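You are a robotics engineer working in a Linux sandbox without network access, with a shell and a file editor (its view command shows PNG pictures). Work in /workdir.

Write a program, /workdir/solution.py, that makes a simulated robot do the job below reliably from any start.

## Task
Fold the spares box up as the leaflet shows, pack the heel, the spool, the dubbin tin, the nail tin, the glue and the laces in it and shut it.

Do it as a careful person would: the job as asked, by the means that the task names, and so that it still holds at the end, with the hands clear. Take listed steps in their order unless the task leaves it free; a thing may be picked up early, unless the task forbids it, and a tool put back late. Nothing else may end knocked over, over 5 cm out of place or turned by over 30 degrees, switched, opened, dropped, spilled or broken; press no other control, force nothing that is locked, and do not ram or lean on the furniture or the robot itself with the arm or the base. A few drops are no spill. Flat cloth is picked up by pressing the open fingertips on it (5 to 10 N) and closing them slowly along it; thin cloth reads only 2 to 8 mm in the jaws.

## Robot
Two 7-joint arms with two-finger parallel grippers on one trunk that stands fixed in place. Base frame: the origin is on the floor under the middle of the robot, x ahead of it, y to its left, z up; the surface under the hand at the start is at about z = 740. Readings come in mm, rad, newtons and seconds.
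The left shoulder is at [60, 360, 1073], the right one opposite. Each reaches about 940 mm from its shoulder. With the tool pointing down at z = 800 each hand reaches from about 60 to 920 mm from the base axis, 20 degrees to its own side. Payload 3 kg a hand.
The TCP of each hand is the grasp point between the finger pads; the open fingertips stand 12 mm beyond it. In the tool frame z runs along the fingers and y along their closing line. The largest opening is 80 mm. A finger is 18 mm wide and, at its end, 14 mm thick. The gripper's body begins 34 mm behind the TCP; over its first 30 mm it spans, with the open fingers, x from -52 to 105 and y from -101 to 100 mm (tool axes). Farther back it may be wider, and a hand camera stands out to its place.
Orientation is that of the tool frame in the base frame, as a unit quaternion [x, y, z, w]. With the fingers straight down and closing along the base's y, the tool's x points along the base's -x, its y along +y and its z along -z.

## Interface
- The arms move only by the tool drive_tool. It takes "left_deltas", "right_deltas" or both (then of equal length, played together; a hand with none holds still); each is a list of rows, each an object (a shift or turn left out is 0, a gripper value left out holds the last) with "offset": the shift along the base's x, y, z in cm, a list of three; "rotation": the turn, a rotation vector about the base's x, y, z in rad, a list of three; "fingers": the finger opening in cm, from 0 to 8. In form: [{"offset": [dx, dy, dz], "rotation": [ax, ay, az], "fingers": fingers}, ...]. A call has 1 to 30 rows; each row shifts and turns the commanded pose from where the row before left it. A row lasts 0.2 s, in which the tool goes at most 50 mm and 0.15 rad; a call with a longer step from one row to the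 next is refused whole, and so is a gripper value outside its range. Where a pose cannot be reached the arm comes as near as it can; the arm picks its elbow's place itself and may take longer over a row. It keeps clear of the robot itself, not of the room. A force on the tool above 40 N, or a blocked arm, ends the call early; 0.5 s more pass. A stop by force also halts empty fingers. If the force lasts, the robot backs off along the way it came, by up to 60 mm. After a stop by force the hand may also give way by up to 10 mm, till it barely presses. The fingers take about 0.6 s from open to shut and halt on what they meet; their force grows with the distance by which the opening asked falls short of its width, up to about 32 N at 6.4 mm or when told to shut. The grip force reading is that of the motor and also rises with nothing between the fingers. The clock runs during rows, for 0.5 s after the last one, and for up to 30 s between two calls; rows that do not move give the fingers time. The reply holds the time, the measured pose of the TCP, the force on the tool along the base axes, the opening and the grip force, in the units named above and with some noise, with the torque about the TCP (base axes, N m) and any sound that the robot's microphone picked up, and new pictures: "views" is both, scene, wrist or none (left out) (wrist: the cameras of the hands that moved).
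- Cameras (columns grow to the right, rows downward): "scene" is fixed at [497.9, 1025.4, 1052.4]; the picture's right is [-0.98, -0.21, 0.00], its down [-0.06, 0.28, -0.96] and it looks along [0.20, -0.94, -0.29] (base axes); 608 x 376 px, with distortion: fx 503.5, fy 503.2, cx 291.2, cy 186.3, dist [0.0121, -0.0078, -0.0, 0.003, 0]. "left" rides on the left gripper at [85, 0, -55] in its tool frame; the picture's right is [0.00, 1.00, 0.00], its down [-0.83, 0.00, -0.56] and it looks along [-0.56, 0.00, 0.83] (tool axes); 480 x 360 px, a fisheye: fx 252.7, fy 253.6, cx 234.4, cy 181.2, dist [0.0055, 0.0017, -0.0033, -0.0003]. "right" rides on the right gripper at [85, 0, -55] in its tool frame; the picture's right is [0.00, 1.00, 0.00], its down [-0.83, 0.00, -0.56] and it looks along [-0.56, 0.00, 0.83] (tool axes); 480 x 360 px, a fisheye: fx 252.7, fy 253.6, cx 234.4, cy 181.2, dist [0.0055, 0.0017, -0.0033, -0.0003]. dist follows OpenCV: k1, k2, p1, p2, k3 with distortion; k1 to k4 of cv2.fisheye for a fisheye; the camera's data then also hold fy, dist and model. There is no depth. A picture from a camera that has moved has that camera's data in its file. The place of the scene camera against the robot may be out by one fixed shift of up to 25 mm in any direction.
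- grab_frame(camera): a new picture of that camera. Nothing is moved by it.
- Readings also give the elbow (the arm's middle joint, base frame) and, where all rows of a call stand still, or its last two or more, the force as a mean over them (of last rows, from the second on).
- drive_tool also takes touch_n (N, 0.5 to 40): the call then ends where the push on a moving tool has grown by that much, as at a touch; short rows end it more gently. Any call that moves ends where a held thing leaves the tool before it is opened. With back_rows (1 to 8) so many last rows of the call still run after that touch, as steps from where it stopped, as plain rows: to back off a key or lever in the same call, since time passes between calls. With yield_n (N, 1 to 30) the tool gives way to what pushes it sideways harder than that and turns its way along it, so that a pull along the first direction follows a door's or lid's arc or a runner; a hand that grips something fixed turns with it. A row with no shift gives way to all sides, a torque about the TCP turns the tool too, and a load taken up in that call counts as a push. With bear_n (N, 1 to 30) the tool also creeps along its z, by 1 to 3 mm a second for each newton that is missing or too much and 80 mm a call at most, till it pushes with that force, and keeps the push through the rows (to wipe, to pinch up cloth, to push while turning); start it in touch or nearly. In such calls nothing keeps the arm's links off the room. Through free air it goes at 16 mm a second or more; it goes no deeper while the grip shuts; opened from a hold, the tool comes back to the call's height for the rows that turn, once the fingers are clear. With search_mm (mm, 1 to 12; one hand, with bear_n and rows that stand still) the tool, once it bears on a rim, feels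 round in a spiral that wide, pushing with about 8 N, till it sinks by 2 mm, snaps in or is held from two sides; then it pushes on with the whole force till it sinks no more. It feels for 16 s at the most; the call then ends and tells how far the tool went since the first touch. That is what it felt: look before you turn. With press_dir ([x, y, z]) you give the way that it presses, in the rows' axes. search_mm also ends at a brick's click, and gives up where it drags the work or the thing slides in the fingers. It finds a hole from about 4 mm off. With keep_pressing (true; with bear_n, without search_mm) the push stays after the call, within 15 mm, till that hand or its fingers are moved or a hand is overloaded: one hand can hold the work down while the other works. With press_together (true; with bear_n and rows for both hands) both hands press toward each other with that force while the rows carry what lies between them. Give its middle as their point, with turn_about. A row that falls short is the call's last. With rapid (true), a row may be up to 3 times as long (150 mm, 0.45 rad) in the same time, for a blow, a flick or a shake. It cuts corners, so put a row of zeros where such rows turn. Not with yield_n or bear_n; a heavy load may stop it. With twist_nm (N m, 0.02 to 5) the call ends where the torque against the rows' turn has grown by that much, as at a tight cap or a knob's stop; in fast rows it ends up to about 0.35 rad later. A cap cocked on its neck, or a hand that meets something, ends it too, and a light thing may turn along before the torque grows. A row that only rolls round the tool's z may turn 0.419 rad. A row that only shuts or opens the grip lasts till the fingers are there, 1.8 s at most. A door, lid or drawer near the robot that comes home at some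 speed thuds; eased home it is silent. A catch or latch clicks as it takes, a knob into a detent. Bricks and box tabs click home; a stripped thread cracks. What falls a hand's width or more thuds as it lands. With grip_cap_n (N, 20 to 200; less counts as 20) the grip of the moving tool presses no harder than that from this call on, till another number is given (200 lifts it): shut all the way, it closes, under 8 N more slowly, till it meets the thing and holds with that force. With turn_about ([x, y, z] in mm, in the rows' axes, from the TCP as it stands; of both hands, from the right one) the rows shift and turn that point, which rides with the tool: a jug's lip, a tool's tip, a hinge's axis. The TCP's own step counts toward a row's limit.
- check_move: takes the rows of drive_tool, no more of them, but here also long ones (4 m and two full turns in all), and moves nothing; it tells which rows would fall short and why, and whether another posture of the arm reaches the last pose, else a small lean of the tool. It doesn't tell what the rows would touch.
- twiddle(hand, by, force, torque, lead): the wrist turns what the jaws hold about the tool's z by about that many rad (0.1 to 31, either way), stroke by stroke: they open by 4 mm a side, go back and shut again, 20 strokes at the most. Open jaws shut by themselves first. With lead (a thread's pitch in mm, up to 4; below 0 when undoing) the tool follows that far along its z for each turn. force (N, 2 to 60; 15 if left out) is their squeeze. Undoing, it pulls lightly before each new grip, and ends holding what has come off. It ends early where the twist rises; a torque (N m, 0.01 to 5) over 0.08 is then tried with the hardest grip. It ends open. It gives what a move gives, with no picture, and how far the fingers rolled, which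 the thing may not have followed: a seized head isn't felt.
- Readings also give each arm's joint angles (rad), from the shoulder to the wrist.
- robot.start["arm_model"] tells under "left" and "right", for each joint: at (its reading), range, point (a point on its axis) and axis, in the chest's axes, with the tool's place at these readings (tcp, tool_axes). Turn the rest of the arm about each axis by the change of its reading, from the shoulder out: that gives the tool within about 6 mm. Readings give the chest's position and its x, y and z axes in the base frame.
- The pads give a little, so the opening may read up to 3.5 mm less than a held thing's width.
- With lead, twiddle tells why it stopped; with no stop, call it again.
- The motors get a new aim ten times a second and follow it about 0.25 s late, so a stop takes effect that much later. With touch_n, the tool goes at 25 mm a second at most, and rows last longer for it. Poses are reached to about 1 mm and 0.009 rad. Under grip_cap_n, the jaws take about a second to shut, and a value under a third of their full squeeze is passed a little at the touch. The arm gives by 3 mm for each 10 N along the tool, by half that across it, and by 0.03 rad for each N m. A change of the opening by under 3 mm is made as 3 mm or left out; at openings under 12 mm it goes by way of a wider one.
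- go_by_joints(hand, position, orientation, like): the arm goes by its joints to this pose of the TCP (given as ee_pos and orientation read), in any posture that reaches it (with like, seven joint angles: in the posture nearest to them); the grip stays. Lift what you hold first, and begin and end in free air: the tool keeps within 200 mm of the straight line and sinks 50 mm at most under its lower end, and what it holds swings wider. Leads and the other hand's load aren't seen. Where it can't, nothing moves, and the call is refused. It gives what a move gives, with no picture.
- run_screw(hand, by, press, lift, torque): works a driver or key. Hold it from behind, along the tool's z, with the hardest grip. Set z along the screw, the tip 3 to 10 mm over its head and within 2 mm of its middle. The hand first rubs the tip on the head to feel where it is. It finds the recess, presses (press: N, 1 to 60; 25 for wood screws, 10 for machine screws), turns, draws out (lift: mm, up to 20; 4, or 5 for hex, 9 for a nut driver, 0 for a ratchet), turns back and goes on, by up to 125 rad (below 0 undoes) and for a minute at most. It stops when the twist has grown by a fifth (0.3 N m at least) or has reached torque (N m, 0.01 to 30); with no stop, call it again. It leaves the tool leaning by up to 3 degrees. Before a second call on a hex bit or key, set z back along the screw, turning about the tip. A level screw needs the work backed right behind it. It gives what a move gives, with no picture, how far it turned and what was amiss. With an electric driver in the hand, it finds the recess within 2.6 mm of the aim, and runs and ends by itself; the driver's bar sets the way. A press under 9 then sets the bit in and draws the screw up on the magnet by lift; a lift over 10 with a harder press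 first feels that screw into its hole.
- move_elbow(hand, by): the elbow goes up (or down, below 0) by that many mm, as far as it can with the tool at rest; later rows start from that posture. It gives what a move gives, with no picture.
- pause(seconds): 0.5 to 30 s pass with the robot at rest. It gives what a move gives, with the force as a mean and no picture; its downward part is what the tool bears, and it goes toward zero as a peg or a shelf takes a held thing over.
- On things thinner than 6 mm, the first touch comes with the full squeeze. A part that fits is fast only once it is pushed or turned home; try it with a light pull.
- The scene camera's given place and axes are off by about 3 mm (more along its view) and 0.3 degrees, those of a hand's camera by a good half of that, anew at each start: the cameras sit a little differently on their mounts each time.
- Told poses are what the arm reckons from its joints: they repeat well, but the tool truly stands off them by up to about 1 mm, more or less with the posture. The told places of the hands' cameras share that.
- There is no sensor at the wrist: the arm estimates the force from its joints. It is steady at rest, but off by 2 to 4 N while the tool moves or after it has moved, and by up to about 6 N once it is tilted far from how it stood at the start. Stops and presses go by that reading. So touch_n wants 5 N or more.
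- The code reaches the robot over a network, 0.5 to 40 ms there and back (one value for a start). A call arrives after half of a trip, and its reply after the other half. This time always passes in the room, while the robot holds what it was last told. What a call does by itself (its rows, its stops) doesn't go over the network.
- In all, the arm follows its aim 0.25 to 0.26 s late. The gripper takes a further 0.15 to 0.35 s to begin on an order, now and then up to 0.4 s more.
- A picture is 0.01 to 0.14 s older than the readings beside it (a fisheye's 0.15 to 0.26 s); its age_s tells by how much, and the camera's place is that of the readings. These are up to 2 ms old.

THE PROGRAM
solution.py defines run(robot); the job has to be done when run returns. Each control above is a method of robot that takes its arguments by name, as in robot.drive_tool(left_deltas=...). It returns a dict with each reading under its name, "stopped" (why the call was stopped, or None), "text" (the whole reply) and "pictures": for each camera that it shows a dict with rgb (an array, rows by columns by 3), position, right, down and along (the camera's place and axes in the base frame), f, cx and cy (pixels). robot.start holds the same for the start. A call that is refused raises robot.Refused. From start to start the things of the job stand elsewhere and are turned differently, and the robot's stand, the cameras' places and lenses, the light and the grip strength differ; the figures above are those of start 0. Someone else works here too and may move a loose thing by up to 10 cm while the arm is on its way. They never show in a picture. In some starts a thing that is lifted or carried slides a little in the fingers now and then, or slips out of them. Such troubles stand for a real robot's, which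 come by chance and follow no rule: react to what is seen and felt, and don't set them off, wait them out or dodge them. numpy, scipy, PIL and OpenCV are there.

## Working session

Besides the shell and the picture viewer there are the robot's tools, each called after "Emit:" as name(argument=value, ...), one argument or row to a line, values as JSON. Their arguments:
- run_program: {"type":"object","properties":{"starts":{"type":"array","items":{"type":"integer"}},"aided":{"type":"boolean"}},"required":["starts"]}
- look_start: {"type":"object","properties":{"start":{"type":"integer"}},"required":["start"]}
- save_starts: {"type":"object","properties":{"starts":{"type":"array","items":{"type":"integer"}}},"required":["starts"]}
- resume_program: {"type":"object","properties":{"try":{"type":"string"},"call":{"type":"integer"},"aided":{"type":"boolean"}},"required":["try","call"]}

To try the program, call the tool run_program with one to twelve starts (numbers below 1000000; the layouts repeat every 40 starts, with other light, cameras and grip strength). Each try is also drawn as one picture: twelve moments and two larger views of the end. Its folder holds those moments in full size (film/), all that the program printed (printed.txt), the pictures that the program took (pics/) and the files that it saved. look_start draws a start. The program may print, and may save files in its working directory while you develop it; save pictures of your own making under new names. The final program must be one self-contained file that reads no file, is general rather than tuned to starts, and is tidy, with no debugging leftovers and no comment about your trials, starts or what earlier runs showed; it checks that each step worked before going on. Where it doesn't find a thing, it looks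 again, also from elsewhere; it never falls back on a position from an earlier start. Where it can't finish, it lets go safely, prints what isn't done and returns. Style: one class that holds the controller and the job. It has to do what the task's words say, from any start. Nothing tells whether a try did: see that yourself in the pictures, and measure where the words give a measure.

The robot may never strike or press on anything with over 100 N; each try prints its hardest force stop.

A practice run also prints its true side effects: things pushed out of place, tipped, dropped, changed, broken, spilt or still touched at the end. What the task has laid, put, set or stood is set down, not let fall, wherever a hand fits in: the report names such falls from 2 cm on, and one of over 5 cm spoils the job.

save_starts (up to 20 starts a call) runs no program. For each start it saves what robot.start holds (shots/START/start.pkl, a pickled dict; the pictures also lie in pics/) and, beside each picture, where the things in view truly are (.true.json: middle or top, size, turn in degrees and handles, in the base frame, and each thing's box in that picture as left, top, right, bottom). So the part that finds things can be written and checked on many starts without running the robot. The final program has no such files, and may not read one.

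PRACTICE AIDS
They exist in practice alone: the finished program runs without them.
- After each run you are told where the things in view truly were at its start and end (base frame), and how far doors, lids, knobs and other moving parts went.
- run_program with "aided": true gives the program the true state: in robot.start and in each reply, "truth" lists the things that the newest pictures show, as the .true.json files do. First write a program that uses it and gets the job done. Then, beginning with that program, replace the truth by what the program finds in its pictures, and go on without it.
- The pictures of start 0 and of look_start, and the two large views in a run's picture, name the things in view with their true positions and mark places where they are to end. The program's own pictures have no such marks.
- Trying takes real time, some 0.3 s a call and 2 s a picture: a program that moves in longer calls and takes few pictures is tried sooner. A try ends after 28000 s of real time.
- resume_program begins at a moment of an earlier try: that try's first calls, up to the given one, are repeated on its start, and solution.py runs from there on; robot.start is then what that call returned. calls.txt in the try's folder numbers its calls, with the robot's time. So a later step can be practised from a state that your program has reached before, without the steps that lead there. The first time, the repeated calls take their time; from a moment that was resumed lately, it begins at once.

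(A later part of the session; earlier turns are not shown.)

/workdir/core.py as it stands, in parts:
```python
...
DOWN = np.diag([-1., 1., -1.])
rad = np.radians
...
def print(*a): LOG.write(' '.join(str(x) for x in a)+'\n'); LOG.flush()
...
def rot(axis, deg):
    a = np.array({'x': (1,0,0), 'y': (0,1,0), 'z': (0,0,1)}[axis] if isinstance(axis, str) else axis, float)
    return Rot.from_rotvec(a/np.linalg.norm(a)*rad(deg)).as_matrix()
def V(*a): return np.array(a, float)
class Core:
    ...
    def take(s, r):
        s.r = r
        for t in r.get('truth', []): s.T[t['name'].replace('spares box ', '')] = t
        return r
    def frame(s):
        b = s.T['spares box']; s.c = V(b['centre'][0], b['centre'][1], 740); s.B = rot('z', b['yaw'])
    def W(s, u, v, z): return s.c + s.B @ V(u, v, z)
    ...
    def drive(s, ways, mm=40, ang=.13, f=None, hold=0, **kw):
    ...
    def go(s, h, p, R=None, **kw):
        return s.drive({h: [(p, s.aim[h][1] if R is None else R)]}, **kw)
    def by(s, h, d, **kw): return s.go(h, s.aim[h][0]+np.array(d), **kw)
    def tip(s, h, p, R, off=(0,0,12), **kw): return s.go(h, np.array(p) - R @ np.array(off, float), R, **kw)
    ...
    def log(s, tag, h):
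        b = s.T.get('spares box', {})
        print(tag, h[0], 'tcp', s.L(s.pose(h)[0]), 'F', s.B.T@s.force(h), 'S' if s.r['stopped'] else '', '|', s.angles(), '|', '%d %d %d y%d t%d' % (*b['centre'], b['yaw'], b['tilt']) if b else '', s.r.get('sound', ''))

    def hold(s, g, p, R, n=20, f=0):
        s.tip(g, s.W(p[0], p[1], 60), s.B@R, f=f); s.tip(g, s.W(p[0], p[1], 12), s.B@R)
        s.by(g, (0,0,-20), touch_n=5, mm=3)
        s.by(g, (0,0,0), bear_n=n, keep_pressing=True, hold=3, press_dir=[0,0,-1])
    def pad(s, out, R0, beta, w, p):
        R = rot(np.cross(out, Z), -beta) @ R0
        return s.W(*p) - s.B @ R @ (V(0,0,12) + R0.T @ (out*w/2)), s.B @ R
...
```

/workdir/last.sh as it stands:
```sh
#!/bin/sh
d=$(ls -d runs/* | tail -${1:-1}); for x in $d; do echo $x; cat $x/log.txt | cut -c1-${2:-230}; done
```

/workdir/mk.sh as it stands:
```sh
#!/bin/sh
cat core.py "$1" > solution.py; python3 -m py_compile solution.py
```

Emit:
run_program(
  starts=[25],
  aided=true,
)

```text
start 25: the program ran to its end; ended at 77 s after 39 calls; force stops 0; side effects: spares box is still touched; picture: runs/009_start25/film.png
truly, at the start (base frame, mm): spares box middle [547.0, 175.0, 741.0], turned 4.0 degrees; heel middle [661.0, -84.0, 748.0], turned -75.0 degrees; spares box inside top [547.0, 176.0, 743.0], turned 4.0 degrees; spool middle [450.0, -274.0, 751.0], turned -110.0 degrees; dubbin tin middle [614.0, -225.0, 748.0], turned 166.0 degrees; nail tin middle [803.0, -208.0, 748.0], turned -138.0 degrees; glue middle [492.0, -135.0, 749.0], turned 87.0 degrees; laces middle [698.0, -216.0, 749.0], turned -7.0 degrees; spares box right side middle [685.0, 185.0, 741.0], turned to 0.0 degrees (shut 90.0, open 0.0); spares box right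 front ear middle [693.0, 73.0, 741.0], turned to -0.0 degrees (shut 90.0, open 0.0); spares box front wall middle [555.0, 62.0, 741.0], turned to -0.0 degrees (shut 90.0, open 0.0); spares box wall top middle [558.0, 32.0, 741.0], turned to -0.0 degrees (shut 90.0, open 0.0); spares box inner wall middle [560.0, 3.0, 741.0], turned to -0.0 degrees (shut 90.0, open 0.0); spares box right back ear middle [676.0, 297.0, 741.0], turned to 0.0 degrees (shut 90.0, open 0.0); leaflet middle [904.0, 130.0, 873.0], turned -90.0 degrees; spares box back wall middle [538.0, 287.0, 741.0], turned to -0.0 degrees (shut 90.0, open 0.0)
truly, at the end (base frame, mm): spares box middle [549.0, 174.0, 741.0], turned 5.0 degrees; heel middle [661.0, -84.0, 748.0], turned -75.0 degrees; spares box inside top [548.0, 176.0, 743.0], turned 5.0 degrees; dubbin tin middle [614.0, -225.0, 748.0], turned 166.0 degrees; nail tin middle [803.0, -208.0, 748.0], turned -138.0 degrees; glue middle [492.0, -135.0, 749.0], turned 87.0 degrees; laces middle [698.0, -216.0, 749.0], turned -7.0 degrees; spares box left back ear middle [402.0, 275.0, 744.0], turned to 4.1 degrees (shut 90.0, open 0.0); spares box right side middle [686.0, 186.0, 742.0], turned to 0.2 degrees (shut 90.0, open 0.0); spares box right front ear middle [695.0, 73.0, 742.0], turned to 0.8 degrees (shut 90.0, open 0.0); spares box front wall middle [558.0, 61.0, 742.0], turned to 0.1 degrees (shut 90.0, open 0.0); spares box left side middle [411.0, 163.0, 742.0], turned to 0.0 degrees (shut 90.0, open 0.0); spares box wall top middle [560.0, 32.0, 742.0], turned to -0.0 degrees (shut 90.0, open 0.0); spares box back wall middle [539.0, 287.0, 741.0], turned to 0.0 degrees (shut 90.0, open 0.0); spares box inner wall middle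 [563.0, 2.0, 742.0], turned to -0.0 degrees (shut 90.0, open 0.0); spares box left lid wing middle [403.0, 388.0, 742.0], turned to 0.0 degrees (shut 90.0, open 0.0)
truly, parts that move: spares box right side turns from 90 (shut) to 0 (open) degrees: 0 at the start, 0 to 0.2 on the way, 0.2 at the end; spares box right front ear turns from 90 (shut) to 0 (open) degrees: -0 at the start, -0 to 0.8 on the way, 0.8 at the end; spares box front wall turns from 90 (shut) to 0 (open) degrees: -0 at the start, -0 to 0.1 on the way, 0.1 at the end; spares box wall top turns from 90 (shut) to 0 (open) degrees: -0 at the start, -0 to -0 on the way, -0 at the end; spares box inner wall turns from 90 (shut) to 0 (open) degrees: -0 at the start, -0 to -0 on the way, -0 at the end; spares box right back ear turns from 90 (shut) to 0 (open) degrees: 0 at the start, 0 to 0 on the way, 0 at the end; spares box back wall turns from 90 (shut) to 0 (open) degrees: -0 at the start, -0.1 to -0 on the way, 0 at the end; spares box lid turns from 90 (shut) to 0 (open) degrees: 0 at the start, 0 to 0 on the way, 0 at the end
```

```bash
cd /workdir; ./last.sh 1
```

```text
runs/009_start25
hold r tcp [-137.1  -68.4   17.1] F [-3.1 -5.  20.1]  | LFE=0.5 | 547 175 742 y4 t0 
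edge l tcp [-147.9  118.2   16.7] F [ 0.4 -0.9  1.2] S | LFE=0.6 | 547 175 742 y4 t0 
peel l tcp [-147.7  107.9   41.5] F [ 0.3  1.5 -1.1]  | LBE=4.0 LFE=0.6 | 547 175 742 y5 t0 
peel l tcp [-147.6   79.6   53.1] F [ 1.   0.5 -1.3]  | LBE=4.0 LFE=0.6 | 547 175 742 y5 t0 
off l tcp [-148.   104.3   58. ] F [ 0.4 -1.3  1.6]  | LBE=4.0 LFE=0.6 | 547 175 742 y5 t0 
to 70 l tcp [-147.    83.5   67.4] F [0.7 0.4 0.5]  | LBE=4.0 LFE=0.6 | 547 175 742 y5 t0 
back l tcp [-147.1  107.1   53.1] F [ 1.9 -1.3  1.1]  | LBE=4.0 LFE=0.6 | 547 175 742 y5 t0 
to 90 l tcp [-147.1   60.7   63.1] F [ 1.7 -1.6  0.3]  | LBE=4.0 LFE=0.6 | 547 175 742 y5 t0 
held l tcp [-147.    60.9   63.1] F [ 1.8 -1.5  0.3]  | LBE=4.1 LFE=0.6 | 547 175 742 y5 t0 
back l tcp [-147.2   94.6   65. ] F [2.2 0.1 0.8]  | LBE=4.1 LFE=0.6 | 547 175 742 y5 t0 
to 110 l tcp [-146.5   48.2   60.8] F [ 2.2 18.1  3.2]  | LBE=4.1 LFE=0.9 | 548 174 742 y5 t0 
back l tcp [-147.1   73.7   67.1] F [ 1.8 -2.3  0.6]  | LBE=4.1 LFE=0.9 | 548 174 742 y5 t0 
hold r tcp [ 80.3 -43.4  17.8] F [-7.5 -5.3 20.3]  | LBE=4.1 LFE=0.9 RFE=0.8 | 548 174 741 y5 t0 
free l tcp [-135.1   84.    44.6] F [ 2.2 -0.1  1.7]  | LBE=4.1 LFE=0.9 RFE=0.8 | 548 174 741 y5 t0 
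side 0 l tcp [-121.1   83.4   45. ] F [ 1.   0.2 -0.2]  | LBE=4.1 LFE=0.9 RFE=0.8 | 548 174 741 y5 t0 
side 5 l tcp [-118.1   84.    49.4] F [ 1.8 -0.  -0.8]  | LBE=4.1 LFE=0.9 RFE=0.8 | 548 174 741 y5 t0 
side 10 l tcp [-115.3   83.4   53.2] F [ 0.2  0.5 -1.8]  | LBE=4.1 LFE=0.9 RFE=0.8 | 548 174 741 y5 t0 
side 20 l tcp [-107.2   83.5   60. ] F [-0.6  1.7 -0.9]  | LBE=4.1 LFE=0.9 RFE=0.8 | 548 174 741 y5 t0 
side 30 l tcp [-99.   83.4  66.1] F [ 0.8  0.4 -1.3]  | LBE=4.1 LFE=0.9 RFE=0.8 | 549 174 741 y5 t0 
side 40 l tcp [-89.2  83.9  70.2] F [ 0.4 -0.  -0.7]  | LBE=4.1 LFE=0.9 RFE=0.8 | 549 174 741 y5 t0 
off l tcp [-124.2   84.    70.4] F [ 0.9  0.  -1. ]  | LBE=4.1 LFE=0.9 RFE=0.8 | 549 174 741 y5 t0 
144.6162028312683 77.1
```

```bash
cd /workdir
cat > e6.py <<'EOF'
def run(robot):
    s = Core(robot); s.frame(); t0 = time.time()
    comp, mm = {547: (5, 2), 512: (7, 2), 645: (5, 5)}[int(s.c[0])]
    s.go('left', s.W(-60, 200, 200), s.B @ DOWN, views='wrist')
    s.hold('right', (-140, -75), rot('x', 20) @ rot('z', 90) @ DOWN, n=22)
    h, hinge, out, L, w, R0 = 'left', V(-146, 83.5, 1.5), V(0,1,0), 59.5, 60, DOWN
    def P(a, r): return hinge + (out*np.cos(rad(a)) + Z*np.sin(rad(a)))*r
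    s.go(h, *s.pad(out, R0, 4.5, w, P(0, L+4)+Z*70), f=w)
    s.go(h, *s.pad(out, R0, 4.5, w, P(0, L+4)+Z*7))
    s.by(h, (0,0,-20), touch_n=5, mm=2)
    s.by(h, s.B@-out*10, touch_n=6, mm=1.5); s.log('edge', h)
    e = s.L(s.aim[h][0]) - s.L(s.pad(out, R0, 4.5, w, P(0, L))[0]); print(e)
    def way(a, c): return s.pad(out, R0, min(4.5+a*.6, 32), w, P(a, L-c)+e)
    s.go(h, *way(0, comp), mm=2, hold=1); s.log('comp', h)
    for a in range(0, 110, 11):
        s.drive({h: [way(b, np.interp(b, [0, 45, 110], [comp, comp*.85, 2.5])) for b in np.linspace(a, a+11, 4)[1:]]}, mm=mm*1.5); s.log(f'{a+11}', h)
        if s.T['left back ear']['now'] < a-10: return
        if a == 77: robot.pause(seconds=10)
    s.by(h, s.B@V(0,25,15), mm=5); s.log('off', h)
    s.by(h, s.B@V(0,15,30), hold=20); s.log('later', h)
EOF
./mk.sh e6.py
```

```text
(no output)
```

Emit:
run_program(
  starts=[25,30,20],
  aided=true,
)

```text
start 25: the program ran to its end; ended at 21 s after 13 calls; force stops 0; side effects: spares box left side is still touched; picture: runs/010_start25/film.png
truly, at the start (base frame, mm): spares box middle [547.0, 175.0, 741.0], turned 4.0 degrees; heel middle [661.0, -84.0, 748.0], turned -75.0 degrees; spares box inside top [547.0, 176.0, 743.0], turned 4.0 degrees; spool middle [450.0, -274.0, 751.0], turned -110.0 degrees; dubbin tin middle [614.0, -225.0, 748.0], turned 166.0 degrees; nail tin middle [803.0, -208.0, 748.0], turned -138.0 degrees; glue middle [492.0, -135.0, 749.0], turned 87.0 degrees; laces middle [698.0, -216.0, 749.0], turned -7.0 degrees; spares box right side middle [685.0, 185.0, 741.0], turned to 0.0 degrees (shut 90.0, open 0.0); spares box right front ear middle [693.0, 73.0, 741.0], turned to -0.0 degrees (shut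 90.0, open 0.0); spares box front wall middle [555.0, 62.0, 741.0], turned to -0.0 degrees (shut 90.0, open 0.0); spares box wall top middle [558.0, 32.0, 741.0], turned to -0.0 degrees (shut 90.0, open 0.0); spares box inner wall middle [560.0, 3.0, 741.0], turned to -0.0 degrees (shut 90.0, open 0.0); spares box right back ear middle [676.0, 297.0, 741.0], turned to 0.0 degrees (shut 90.0, open 0.0); leaflet middle [904.0, 130.0, 873.0], turned -90.0 degrees; spares box back wall middle [538.0, 287.0, 741.0], turned to -0.0 degrees (shut 90.0, open 0.0)
truly, at the end (base frame, mm): spares box middle [547.0, 175.0, 742.0], turned 4.0 degrees; heel middle [661.0, -84.0, 748.0], turned -75.0 degrees; spares box inside top [547.0, 176.0, 743.0], turned 4.0 degrees; dubbin tin middle [614.0, -225.0, 748.0], turned 166.0 degrees; nail tin middle [803.0, -208.0, 748.0], turned -138.0 degrees; glue middle [492.0, -135.0, 749.0], turned 87.0 degrees; laces middle [698.0, -216.0, 749.0], turned -7.0 degrees; spares box left front ear middle [418.0, 52.0, 742.0], turned to 1.0 degrees (shut 90.0, open 0.0); spares box left back ear middle [401.0, 276.0, 744.0], turned to 4.1 degrees (shut 90.0, open 0.0); spares box left side middle [410.0, 164.0, 741.0], turned to -0.2 degrees (shut 90.0, open 0.0); spares box left lid wing middle [403.0, 389.0, 742.0], turned to 0.0 degrees (shut 90.0, open 0.0); spares box front wall middle [556.0, 62.0, 742.0], turned to 0.1 degrees (shut 90.0, open 0.0); spares box back wall middle [539.0, 288.0, 742.0], turned to -0.1 degrees (shut 90.0, open 0.0); spares box wall top middle [558.0, 32.0, 742.0], turned to -0.0 degrees (shut 90.0, open 0.0); spares box inner wall middle [561.0, 3.0, 742.0], turned to -0.0 degrees (shut 90.0, open 0.0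); spares box lid middle [530.0, 395.0, 742.0], turned to 0.1 degrees (shut 90.0, open 0.0)
truly, parts that move: spares box right side turns from 90 (shut) to 0 (open) degrees: 0 at the start, 0 to 0 on the way, 0 at the end; spares box right front ear turns from 90 (shut) to 0 (open) degrees: -0 at the start, -0 to -0 on the way, -0 at the end; spares box front wall turns from 90 (shut) to 0 (open) degrees: -0 at the start, -0 to 0.1 on the way, 0.1 at the end; spares box wall top turns from 90 (shut) to 0 (open) degrees: -0 at the start, -0 to -0 on the way, -0 at the end; spares box inner wall turns from 90 (shut) to 0 (open) degrees: -0 at the start, -0 to -0 on the way, -0 at the end; spares box right back ear turns from 90 (shut) to 0 (open) degrees: 0 at the start, 0 to 0 on the way, 0 at the end; spares box back wall turns from 90 (shut) to 0 (open) degrees: -0 at the start, -0.1 to -0 on the way, -0.1 at the end; spares box lid turns from 90 (shut) to 0 (open) degrees: 0 at the start, 0 to 0.1 on the way, 0.1 at the end

start 30: the program ran to its end; ended at 50 s after 23 calls; force stops 0; side effects: spares box left side is still touched; picture: runs/010_start30/film.png
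truly, at the start (base frame, mm): spares box middle [512.0, 126.0, 741.0], turned 11.0 degrees; heel middle [706.0, -129.0, 748.0], turned -102.0 degrees; spares box inside top [512.0, 127.0, 743.0], turned 11.0 degrees; spool middle [673.0, -286.0, 751.0], turned -104.0 degrees; dubbin tin middle [553.0, -304.0, 748.0], turned 21.0 degrees; nail tin middle [582.0, -145.0, 748.0], turned -157.0 degrees; glue middle [404.0, -170.0, 749.0], turned -44.0 degrees; laces middle [547.0, -221.0, 749.0], turned -9.0 degrees; spares box right side middle [648.0, 152.0, 741.0], turned to 0.0 degrees (shut 90.0, open 0.0); spares box back wall middle [491.0, 237.0, 741.0], turned to -0.0 degrees (shut 90.0, open 0.0); spares box right back ear middle [627.0, 262.0, 741.0], turned to 0.0 degrees (shut 90.0, open 0.0); spares box front wall middle [534.0, 15.0, 741.0], turned to -0.0 degrees (shut 90.0, open 0.0); spares box right front ear middle [669.0, 41.0, 741.0], turned to -0.0 degrees (shut 90.0, open 0.0); spares box wall top middle [539.0, -15.0, 741.0], turned to -0.0 degrees (shut 90.0, open 0.0); spares box left side middle [377.0, 100.0, 741.0], turned to 0.0 degrees (shut 90.0, open 0.0); spares box inner wall middle [545.0, -44.0, 741.0], turned to -0.0 degrees (shut 90.0, open 0.0)
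truly, at the end (base frame, mm): spares box middle [513.0, 123.0, 742.0], turned 11.0 degrees; heel middle [706.0, -129.0, 748.0], turned -102.0 degrees; spares box inside top [513.0, 125.0, 743.0], turned 11.0 degrees; spool middle [673.0, -286.0, 751.0], turned -104.0 degrees; nail tin middle [582.0, -145.0, 748.0], turned -157.0 degrees; laces middle [547.0, -221.0, 749.0], turned -9.0 degrees; spares box left front ear middle [398.0, -13.0, 742.0], turned to 1.1 degrees (shut 90.0, open 0.0); spares box left side middle [378.0, 98.0, 742.0], turned to -0.1 degrees (shut 90.0, open 0.0); spares box left back ear middle [359.0, 195.0, 766.0], turned to 56.6 degrees (shut 90.0, open 0.0); spares box front wall middle [534.0, 12.0, 742.0], turned to 0.1 degrees (shut 90.0, open 0.0); spares box wall top middle [540.0, -18.0, 742.0], turned to -0.0 degrees (shut 90.0, open 0.0); spares box inner wall middle [545.0, -46.0, 742.0], turned to -0.0 degrees (shut 90.0, open 0.0); spares box left lid wing middle [347.0, 321.0, 742.0], turned to 0.0 degrees (shut 90.0, open 0.0); spares box back wall middle [493.0, 235.0, 742.0], turned to -0.1 degrees (shut 90.0, open 0.0); spares box lid middle [473.0, 341.0, 742.0], turned to 0.0 degrees (shut 90.0, open 0.0); spares box right front ear middle [670.0, 38.0, 742.0], turned to 0.1 degrees (shut 90.0, open 0.0)
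truly, parts that move: spares box right side turns from 90 (shut) to 0 (open) degrees: 0 at the start, 0 to 0 on the way, 0 at the end; spares box back wall turns from 90 (shut) to 0 (open) degrees: -0 at the start, -0.2 to 0.1 on the way, -0.1 at the end; spares box right back ear turns from 90 (shut) to 0 (open) degrees: 0 at the start, 0 to 0 on the way, 0 at the end; spares box front wall turns from 90 (shut) to 0 (open) degrees: -0 at the start, -0 to 0.1 on the way, 0.1 at the end; spares box right front ear turns from 90 (shut) to 0 (open) degrees: -0 at the start, -0 to 0.1 on the way, 0.1 at the end; spares box wall top turns from 90 (shut) to 0 (open) degrees: -0 at the start, -0 to -0 on the way, -0 at the end; spares box left side turns from 90 (shut) to 0 (open) degrees: 0 at the start, -0.1 to 0 on the way, -0.1 at the end; spares box inner wall turns from 90 (shut) to 0 (open) degrees: -0 at the start, -0 to -0 on the way, -0 at the end

start 20: the program ran to its end; ended at 43 s after 23 calls; force stops 0; side effects: spares box left front ear is still touched; picture: runs/010_start20/film.png
truly, at the start (base frame, mm): spares box middle [645.0, 107.0, 741.0], turned -8.0 degrees; heel middle [835.0, -292.0, 748.0], turned 89.0 degrees; spares box inside top [645.0, 109.0, 743.0], turned -8.0 degrees; spool middle [630.0, -179.0, 751.0], turned 96.0 degrees; dubbin tin middle [699.0, -207.0, 748.0], turned -157.0 degrees; nail tin middle [899.0, -376.0, 748.0], turned 111.0 degrees; glue middle [671.0, -334.0, 749.0], turned -151.0 degrees; laces middle [574.0, -322.0, 749.0], turned 61.0 degrees; spares box back wall middle [661.0, 219.0, 741.0], turned to -0.0 degrees (shut 90.0, open 0.0); spares box inner wall middle [620.0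, -63.0, 741.0], turned to -0.0 degrees (shut 90.0, open 0.0); spares box right side middle [782.0, 87.0, 741.0], turned to 0.0 degrees (shut 90.0, open 0.0); spares box front wall middle [628.0, -5.0, 741.0], turned to -0.0 degrees (shut 90.0, open 0.0); spares box left side middle [508.0, 127.0, 741.0], turned to 0.0 degrees (shut 90.0, open 0.0); spares box wall top middle [624.0, -34.0, 741.0], turned to -0.0 degrees (shut 90.0, open 0.0); spares box right back ear middle [798.0, 199.0, 741.0], turned to 0.0 degrees (shut 90.0, open 0.0); spares box left back ear middle [525.0, 239.0, 741.0], turned to 0.0 degrees (shut 90.0, open 0.0)
truly, at the end (base frame, mm): spares box middle [646.0, 107.0, 742.0], turned -9.0 degrees; heel middle [835.0, -292.0, 748.0], turned 89.0 degrees; spares box inside top [646.0, 109.0, 743.0], turned -9.0 degrees; spool middle [630.0, -179.0, 751.0], turned 96.0 degrees; dubbin tin middle [699.0, -207.0, 748.0], turned -157.0 degrees; nail tin middle [899.0, -376.0, 748.0], turned 111.0 degrees; glue middle [671.0, -334.0, 749.0], turned -151.0 degrees; laces middle [574.0, -322.0, 749.0], turned 61.0 degrees; spares box left front ear middle [493.0, 17.0, 741.0], turned to 0.3 degrees (shut 90.0, open 0.0); spares box left side middle [510.0, 128.0, 741.0], turned to -0.5 degrees (shut 90.0, open 0.0); spares box left back ear middle [525.0, 226.0, 766.0], turned to 56.5 degrees (shut 90.0, open 0.0); spares box front wall middle [629.0, -5.0, 742.0], turned to 0.1 degrees (shut 90.0, open 0.0); spares box wall top middle [625.0, -35.0, 742.0], turned to -0.0 degrees (shut 90.0, open 0.0); spares box inner wall middle [620.0, -64.0, 742.0], turned to -0.0 degrees (shut 90.0, open 0.0); spares box left lid wing middle [554.0, 348.0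, 742.0], turned to 0.0 degrees (shut 90.0, open 0.0); spares box back wall middle [663.0, 219.0, 742.0], turned to -0.3 degrees (shut 90.0, open 0.0)
truly, parts that move: spares box back wall turns from 90 (shut) to 0 (open) degrees: -0 at the start, -0.3 to -0 on the way, -0.3 at the end; spares box inner wall turns from 90 (shut) to 0 (open) degrees: -0 at the start, -0 to -0 on the way, -0 at the end; spares box right side turns from 90 (shut) to 0 (open) degrees: 0 at the start, 0 to 0 on the way, 0 at the end; spares box front wall turns from 90 (shut) to 0 (open) degrees: -0 at the start, -0 to 0.2 on the way, 0.1 at the end; spares box left side turns from 90 (shut) to 0 (open) degrees: 0 at the start, -0.6 to 0 on the way, -0.5 at the end; spares box wall top turns from 90 (shut) to 0 (open) degrees: -0 at the start, -0 to -0 on the way, -0 at the end; spares box right back ear turns from 90 (shut) to 0 (open) degrees: 0 at the start, 0 to 0 on the way, 0 at the end; spares box left back ear turns from 90 (shut) to 0 (open) degrees: 0 at the start, -0.1 to 110.6 on the way, 56.5 at the end
```

```bash
cd /workdir; ./last.sh 3
```

```text
runs/010_start20
edge l tcp [-146.4  116.5   16.1] F [ 0.2 -0.1 -0.6] S | LS=-0.5 | 645 108 742 y-8 t0 
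[-0.4  2.4  0.3]
comp l tcp [-146.2  114.9   15.8] F [1.3 7.4 0.2]  | LS=-0.5 | 645 108 742 y-8 t0 
11 l tcp [-146.1  115.7   29.8] F [0.1 7.3 0.3]  | LBE=10.6 LS=-0.6 | 645 107 742 y-8 t0 
22 l tcp [-145.2  114.9   44. ] F [1.6 6.2 0.8]  | LBE=21.6 LS=-0.5 | 646 107 742 y-9 t0 
33 l tcp [-145.6  112.6   56.3] F [0.6 6.4 1.2]  | LBE=32.0 | 646 107 742 y-9 t0 
44 l tcp [-145.5  108.4   67.8] F [1.9 5.1 2.5]  | LBE=43.0 | 646 107 742 y-9 t0 
55 l tcp [-145.6  101.6   75.1] F [1.  5.9 4.5]  | LBE=52.6 | 646 107 742 y-9 t0 
66 l tcp [-145.6   91.9   81.1] F [0.7 5.  6.9]  | LBE=63.7 | 646 107 742 y-9 t0 
77 l tcp [-145.8   82.    85. ] F [-0.   2.9  6.9]  | LBE=74.3 | 646 107 742 y-9 t0 
88 l tcp [-145.8   69.6   87.4] F [0.6 1.  7.7]  | LBE=86.6 | 646 107 742 y-9 t0 
99 l tcp [-146.5   57.8   83.4] F [0.8 1.7 0.6]  | LBE=99.7 | 646 107 742 y-9 t0 
110 l tcp [-145.6   47.4   81. ] F [ 0.8  1.9 -1.1]  | LBE=110.6 LS=-0.5 | 646 107 742 y-9 t0 
off l tcp [-146.1   72.2   95.5] F [ 1.  -0.1 -0.6]  | LBE=56.5 LS=-0.5 | 646 107 742 y-9 t0 
later l tcp [-146.3   86.6  125.8] F [1.4 0.5 0.3]  | LBE=56.5 LS=-0.5 | 646 107 742 y-9 t0 
runs/010_start25
edge l tcp [-146.5  112.7   16.1] F [1.6 0.5 0.9] S | LFE=1.0 | 547 175 742 y4 t0 
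[-0.5 -1.3  0.3]
comp l tcp [-146.1  111.6   15.7] F [ 1.3 10.   1.2]  | LFE=1.0 | 547 175 742 y4 t0 
11 l tcp [-146.3  112.4   30.3] F [-0.4  8.   1.7]  | LBE=10.7 LFE=1.0 | 547 175 742 y5 t0 
22 l tcp [-145.5  111.6   43.8] F [0.7 8.3 1.3]  | LBE=20.7 LFE=1.0 | 547 175 742 y4 t0 
33 l tcp [-146.1  105.4   55.3] F [ 1.8 -1.4 -0.5]  | LBE=4.1 LFE=1.0 | 547 175 742 y4 t0 
runs/010_start30
edge l tcp [-146.8  114.5   15.2] F [ 0.3 -0.3 -1.2] S |  | 512 126 742 y11 t0 
[-0.8  0.5 -0.6]
  STOP stopped in row 4 (left hand): the arm was blocked (hand on something outside); the commanded pose is now the measured one
comp l tcp [-147.1  113.8   15.4] F [-1.8  1.8 -1.1] S |  | 512 126 742 y11 t0 
11 l tcp [-146.2  111.5   29. ] F [-0.1  8.6 -0.7]  | LBE=9.8 LFE=1.1 | 513 123 742 y11 t0 
22 l tcp [-146.1  110.9   42.4] F [-2.7  8.2  1.3]  | LBE=20.0 LFE=1.1 | 513 123 742 y11 t0 
33 l tcp [-146.2  109.3   54.2] F [-0.5  9.5  2.8]  | LBE=29.7 LFE=1.1 | 513 123 742 y11 t0 
44 l tcp [-146.2  106.    65.7] F [-1.3  9.4  6.2]  | LBE=40.2 LFE=1.1 | 513 123 742 y11 t0 
55 l tcp [-146.3   99.3   73.2] F [-2.5  9.9  8.7]  | LBE=50.1 LFE=1.1 | 513 123 742 y11 t0 
66 l tcp [-146.2   90.6   79.5] F [-2.1  9.4 13.1]  | LBE=60.8 LFE=1.1 | 513 123 742 y11 t0 
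77 l tcp [-146.3   79.7   84.4] F [-0.5  6.8 15.2]  | LBE=72.6 LFE=1.1 | 513 123 741 y11 t0 
88 l tcp [-146.3   68.1   87.1] F [-2.5  2.7 15.6]  | LBE=84.2 LFE=1.1 | 513 123 741 y11 t0 
99 l tcp [-146.4   55.4   87.1] F [-2.9 -0.8 17.6]  | LBE=97.1 LFE=1.1 | 513 123 741 y11 t0 
110 l tcp [-147.    45.6   79.9] F [-1.1  0.7 -0.6]  | LBE=109.2 LFE=1.1 | 513 123 742 y11 t0 
off l tcp [-147.2   70.4   95.2] F [ 0.1 -0.  -1.6]  | LBE=56.6 LFE=1.1 | 513 123 742 y11 t0 
later l tcp [-147.5   85.1  125. ] F [-2.2 -1.  -3.2]  | LBE=56.6 LFE=1.1 | 513 123 742 y11 t0 
```

```bash
cd /workdir
cat > e7.py <<'EOF'
def run(robot):
    s = Core(robot); s.frame(); h = 'left'
    hinge, out = V(-137, 83.5, 1.5), V(0,1,0)
    R = s.B @ rot('z', -90) @ DOWN
    def Q(a, r=42): return s.W(*(hinge + (out*np.cos(rad(a)) + Z*np.sin(rad(a)))*r + (out*np.sin(rad(a)) - Z*np.cos(rad(a)))*1.5 + out*8.5))
    s.tip(h, s.W(-137, 150, 100), R, f=0)
    s.tip(h, s.W(-137, 150, 42), R)
    def arc(a0, a1, **kw): s.drive({h: [(Q(a)+Z*12, R) for a in np.linspace(a0, a1, int(abs(a1-a0)/10)+2)]}, mm=8, **kw)
    for a, wait in ((110, 0), (110, 20), (130, 0), (150, 0), (170, 0), (170, 10)):
        arc(90, a, hold=2); s.log(f'at {a}', h)
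        if wait: robot.pause(seconds=wait)
        arc(a, 90); s.tip(h, s.W(-137, 140, 42), R, mm=6, hold=2); s.log('off', h)
    s.take(robot.pause(seconds=15)); s.log('later', h)
EOF
./mk.sh e7.py; tail -1 runs/010_start20/calls.txt
```

```text
23 43.0 s drive_tool
```

Emit:
resume_program(
  try="runs/010_start20",
  call=23,
  aided=true,
)

```text
start 20: the program ran to its end; ended at 141 s after 23 calls; force stops 0; side effects: spares box left side is still touched; spares box left front ear is still touched; picture: runs/011_start20/film.png
truly, at the start (base frame, mm): spares box middle [645.0, 107.0, 741.0], turned -8.0 degrees; heel middle [835.0, -292.0, 748.0], turned 89.0 degrees; spares box inside top [645.0, 109.0, 743.0], turned -8.0 degrees; spool middle [630.0, -179.0, 751.0], turned 96.0 degrees; dubbin tin middle [699.0, -207.0, 748.0], turned -157.0 degrees; nail tin middle [899.0, -376.0, 748.0], turned 111.0 degrees; glue middle [671.0, -334.0, 749.0], turned -151.0 degrees; laces middle [574.0, -322.0, 749.0], turned 61.0 degrees; spares box back wall middle [661.0, 219.0, 741.0], turned to -0.0 degrees (shut 90.0, open 0.0); spares box inner wall middle [620.0, -63.0, 741.0], turned to -0.0 degrees (shut 90.0, open 0.0); spares box right side middle [782.0, 87.0, 741.0], turned to 0.0 degrees (shut 90.0, open 0.0); spares box front wall middle [628.0, -5.0, 741.0], turned to -0.0 degrees (shut 90.0, open 0.0); spares box left side middle [508.0, 127.0, 741.0], turned to 0.0 degrees (shut 90.0, open 0.0); spares box wall top middle [624.0, -34.0, 741.0], turned to -0.0 degrees (shut 90.0, open 0.0); spares box right back ear middle [798.0, 199.0, 741.0], turned to 0.0 degrees (shut 90.0, open 0.0); spares box left back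 ear middle [525.0, 239.0, 741.0], turned to 0.0 degrees (shut 90.0, open 0.0)
truly, at the end (base frame, mm): spares box middle [647.0, 108.0, 742.0], turned -9.0 degrees; heel middle [835.0, -292.0, 748.0], turned 89.0 degrees; spares box inside top [648.0, 109.0, 743.0], turned -9.0 degrees; spool middle [630.0, -179.0, 751.0], turned 96.0 degrees; dubbin tin middle [699.0, -207.0, 748.0], turned -157.0 degrees; nail tin middle [899.0, -376.0, 748.0], turned 111.0 degrees; glue middle [671.0, -334.0, 749.0], turned -151.0 degrees; laces middle [574.0, -322.0, 749.0], turned 61.0 degrees; spares box left front ear middle [494.0, 17.0, 741.0], turned to 0.2 degrees (shut 90.0, open 0.0); spares box left back ear middle [522.0, 204.0, 770.0], turned to 103.6 degrees (shut 90.0, open 0.0); spares box left side middle [511.0, 128.0, 742.0], turned to -0.4 degrees (shut 90.0, open 0.0); spares box left lid wing middle [555.0, 349.0, 742.0], turned to 0.0 degrees (shut 90.0, open 0.0); spares box front wall middle [630.0, -4.0, 742.0], turned to 0.1 degrees (shut 90.0, open 0.0); spares box back wall middle [664.0, 220.0, 742.0], turned to -0.3 degrees (shut 90.0, open 0.0); spares box wall top middle [626.0, -34.0, 742.0], turned to -0.0 degrees (shut 90.0, open 0.0); spares box inner wall middle [621.0, -63.0, 742.0], turned to -0.0 degrees (shut 90.0, open 0.0)
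truly, parts that move: spares box back wall turns from 90 (shut) to 0 (open) degrees: -0 at the start, -0.3 to -0 on the way, -0.3 at the end; spares box inner wall turns from 90 (shut) to 0 (open) degrees: -0 at the start, -0 to -0 on the way, -0 at the end; spares box right side turns from 90 (shut) to 0 (open) degrees: 0 at the start, 0 to 0 on the way, 0 at the end; spares box front wall turns from 90 (shut) to 0 (open) degrees: -0 at the start, -0 to 0.2 on the way, 0.1 at the end; spares box left side turns from 90 (shut) to 0 (open) degrees: 0 at the start, -0.6 to 0 on the way, -0.4 at the end; spares box wall top turns from 90 (shut) to 0 (open) degrees: -0 at the start, -0 to -0 on the way, -0 at the end; spares box right back ear turns from 90 (shut) to 0 (open) degrees: 0 at the start, 0 to 0 on the way, 0 at the end; spares box left back ear turns from 90 (shut) to 0 (open) degrees: 0 at the start, -0.1 to 172 on the way, 103.6 at the end
```

```bash
cd /workdir; ./last.sh 1
```

```text
runs/011_start20
at 110 l tcp [-136.9   80.    53.5] F [1.3 1.6 1.2]  | LBE=108.3 | 646 107 742 y-9 t0 
off l tcp [-136.5  139.9   54.2] F [ 0.6 -0.8  0.8]  | LBE=58.6 | 646 107 742 y-9 t0 
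at 110 l tcp [-136.2   79.4   53.3] F [ 0.8  1.1 -0.5]  | LBE=109.4 | 646 107 742 y-9 t0 
off l tcp [-136.6  140.1   53.7] F [-0.2 -0.4  0.6]  | LBE=63.9 | 647 107 742 y-9 t0 
at 130 l tcp [-137.    65.7   45.6] F [0.2 0.3 1.6]  | LBE=131.6 | 647 107 742 y-9 t0 
off l tcp [-136.4  138.9   53.3] F [ 1.5 -0.4  0.2]  | LBE=70.1 | 647 107 742 y-9 t0 
at 150 l tcp [-136.7   55.5   34.7] F [ 1.1  1.5 -0.5]  | LBE=152.6 | 647 108 742 y-9 t0 
off l tcp [-136.2  138.3   52.9] F [ 1.7 -0.2  0.2]  | LBE=79.7 | 647 108 742 y-9 t0 
at 170 l tcp [-136.1   49.    21.5] F [ 2.5 -0.8  2.1]  | LBE=172.0 | 647 108 742 y-9 t0 
off l tcp [-136.1  137.8   52.3] F [ 0.4 -0.1 -0.1]  | LBE=90.9 | 647 108 742 y-9 t0 
at 170 l tcp [-136.4   48.8   21.3] F [-0.8  0.7  4.8]  | LBE=172.0 | 647 108 742 y-9 t0 
off l tcp [-136.1  137.3   51.6] F [ 0.3 -0.4  0.1]  | LBE=103.6 | 647 108 742 y-9 t0 
later l tcp [-136.3  137.3   51.7] F [ 0.8 -0.1  0.1]  | LBE=103.6 | 647 108 742 y-9 t0 
```

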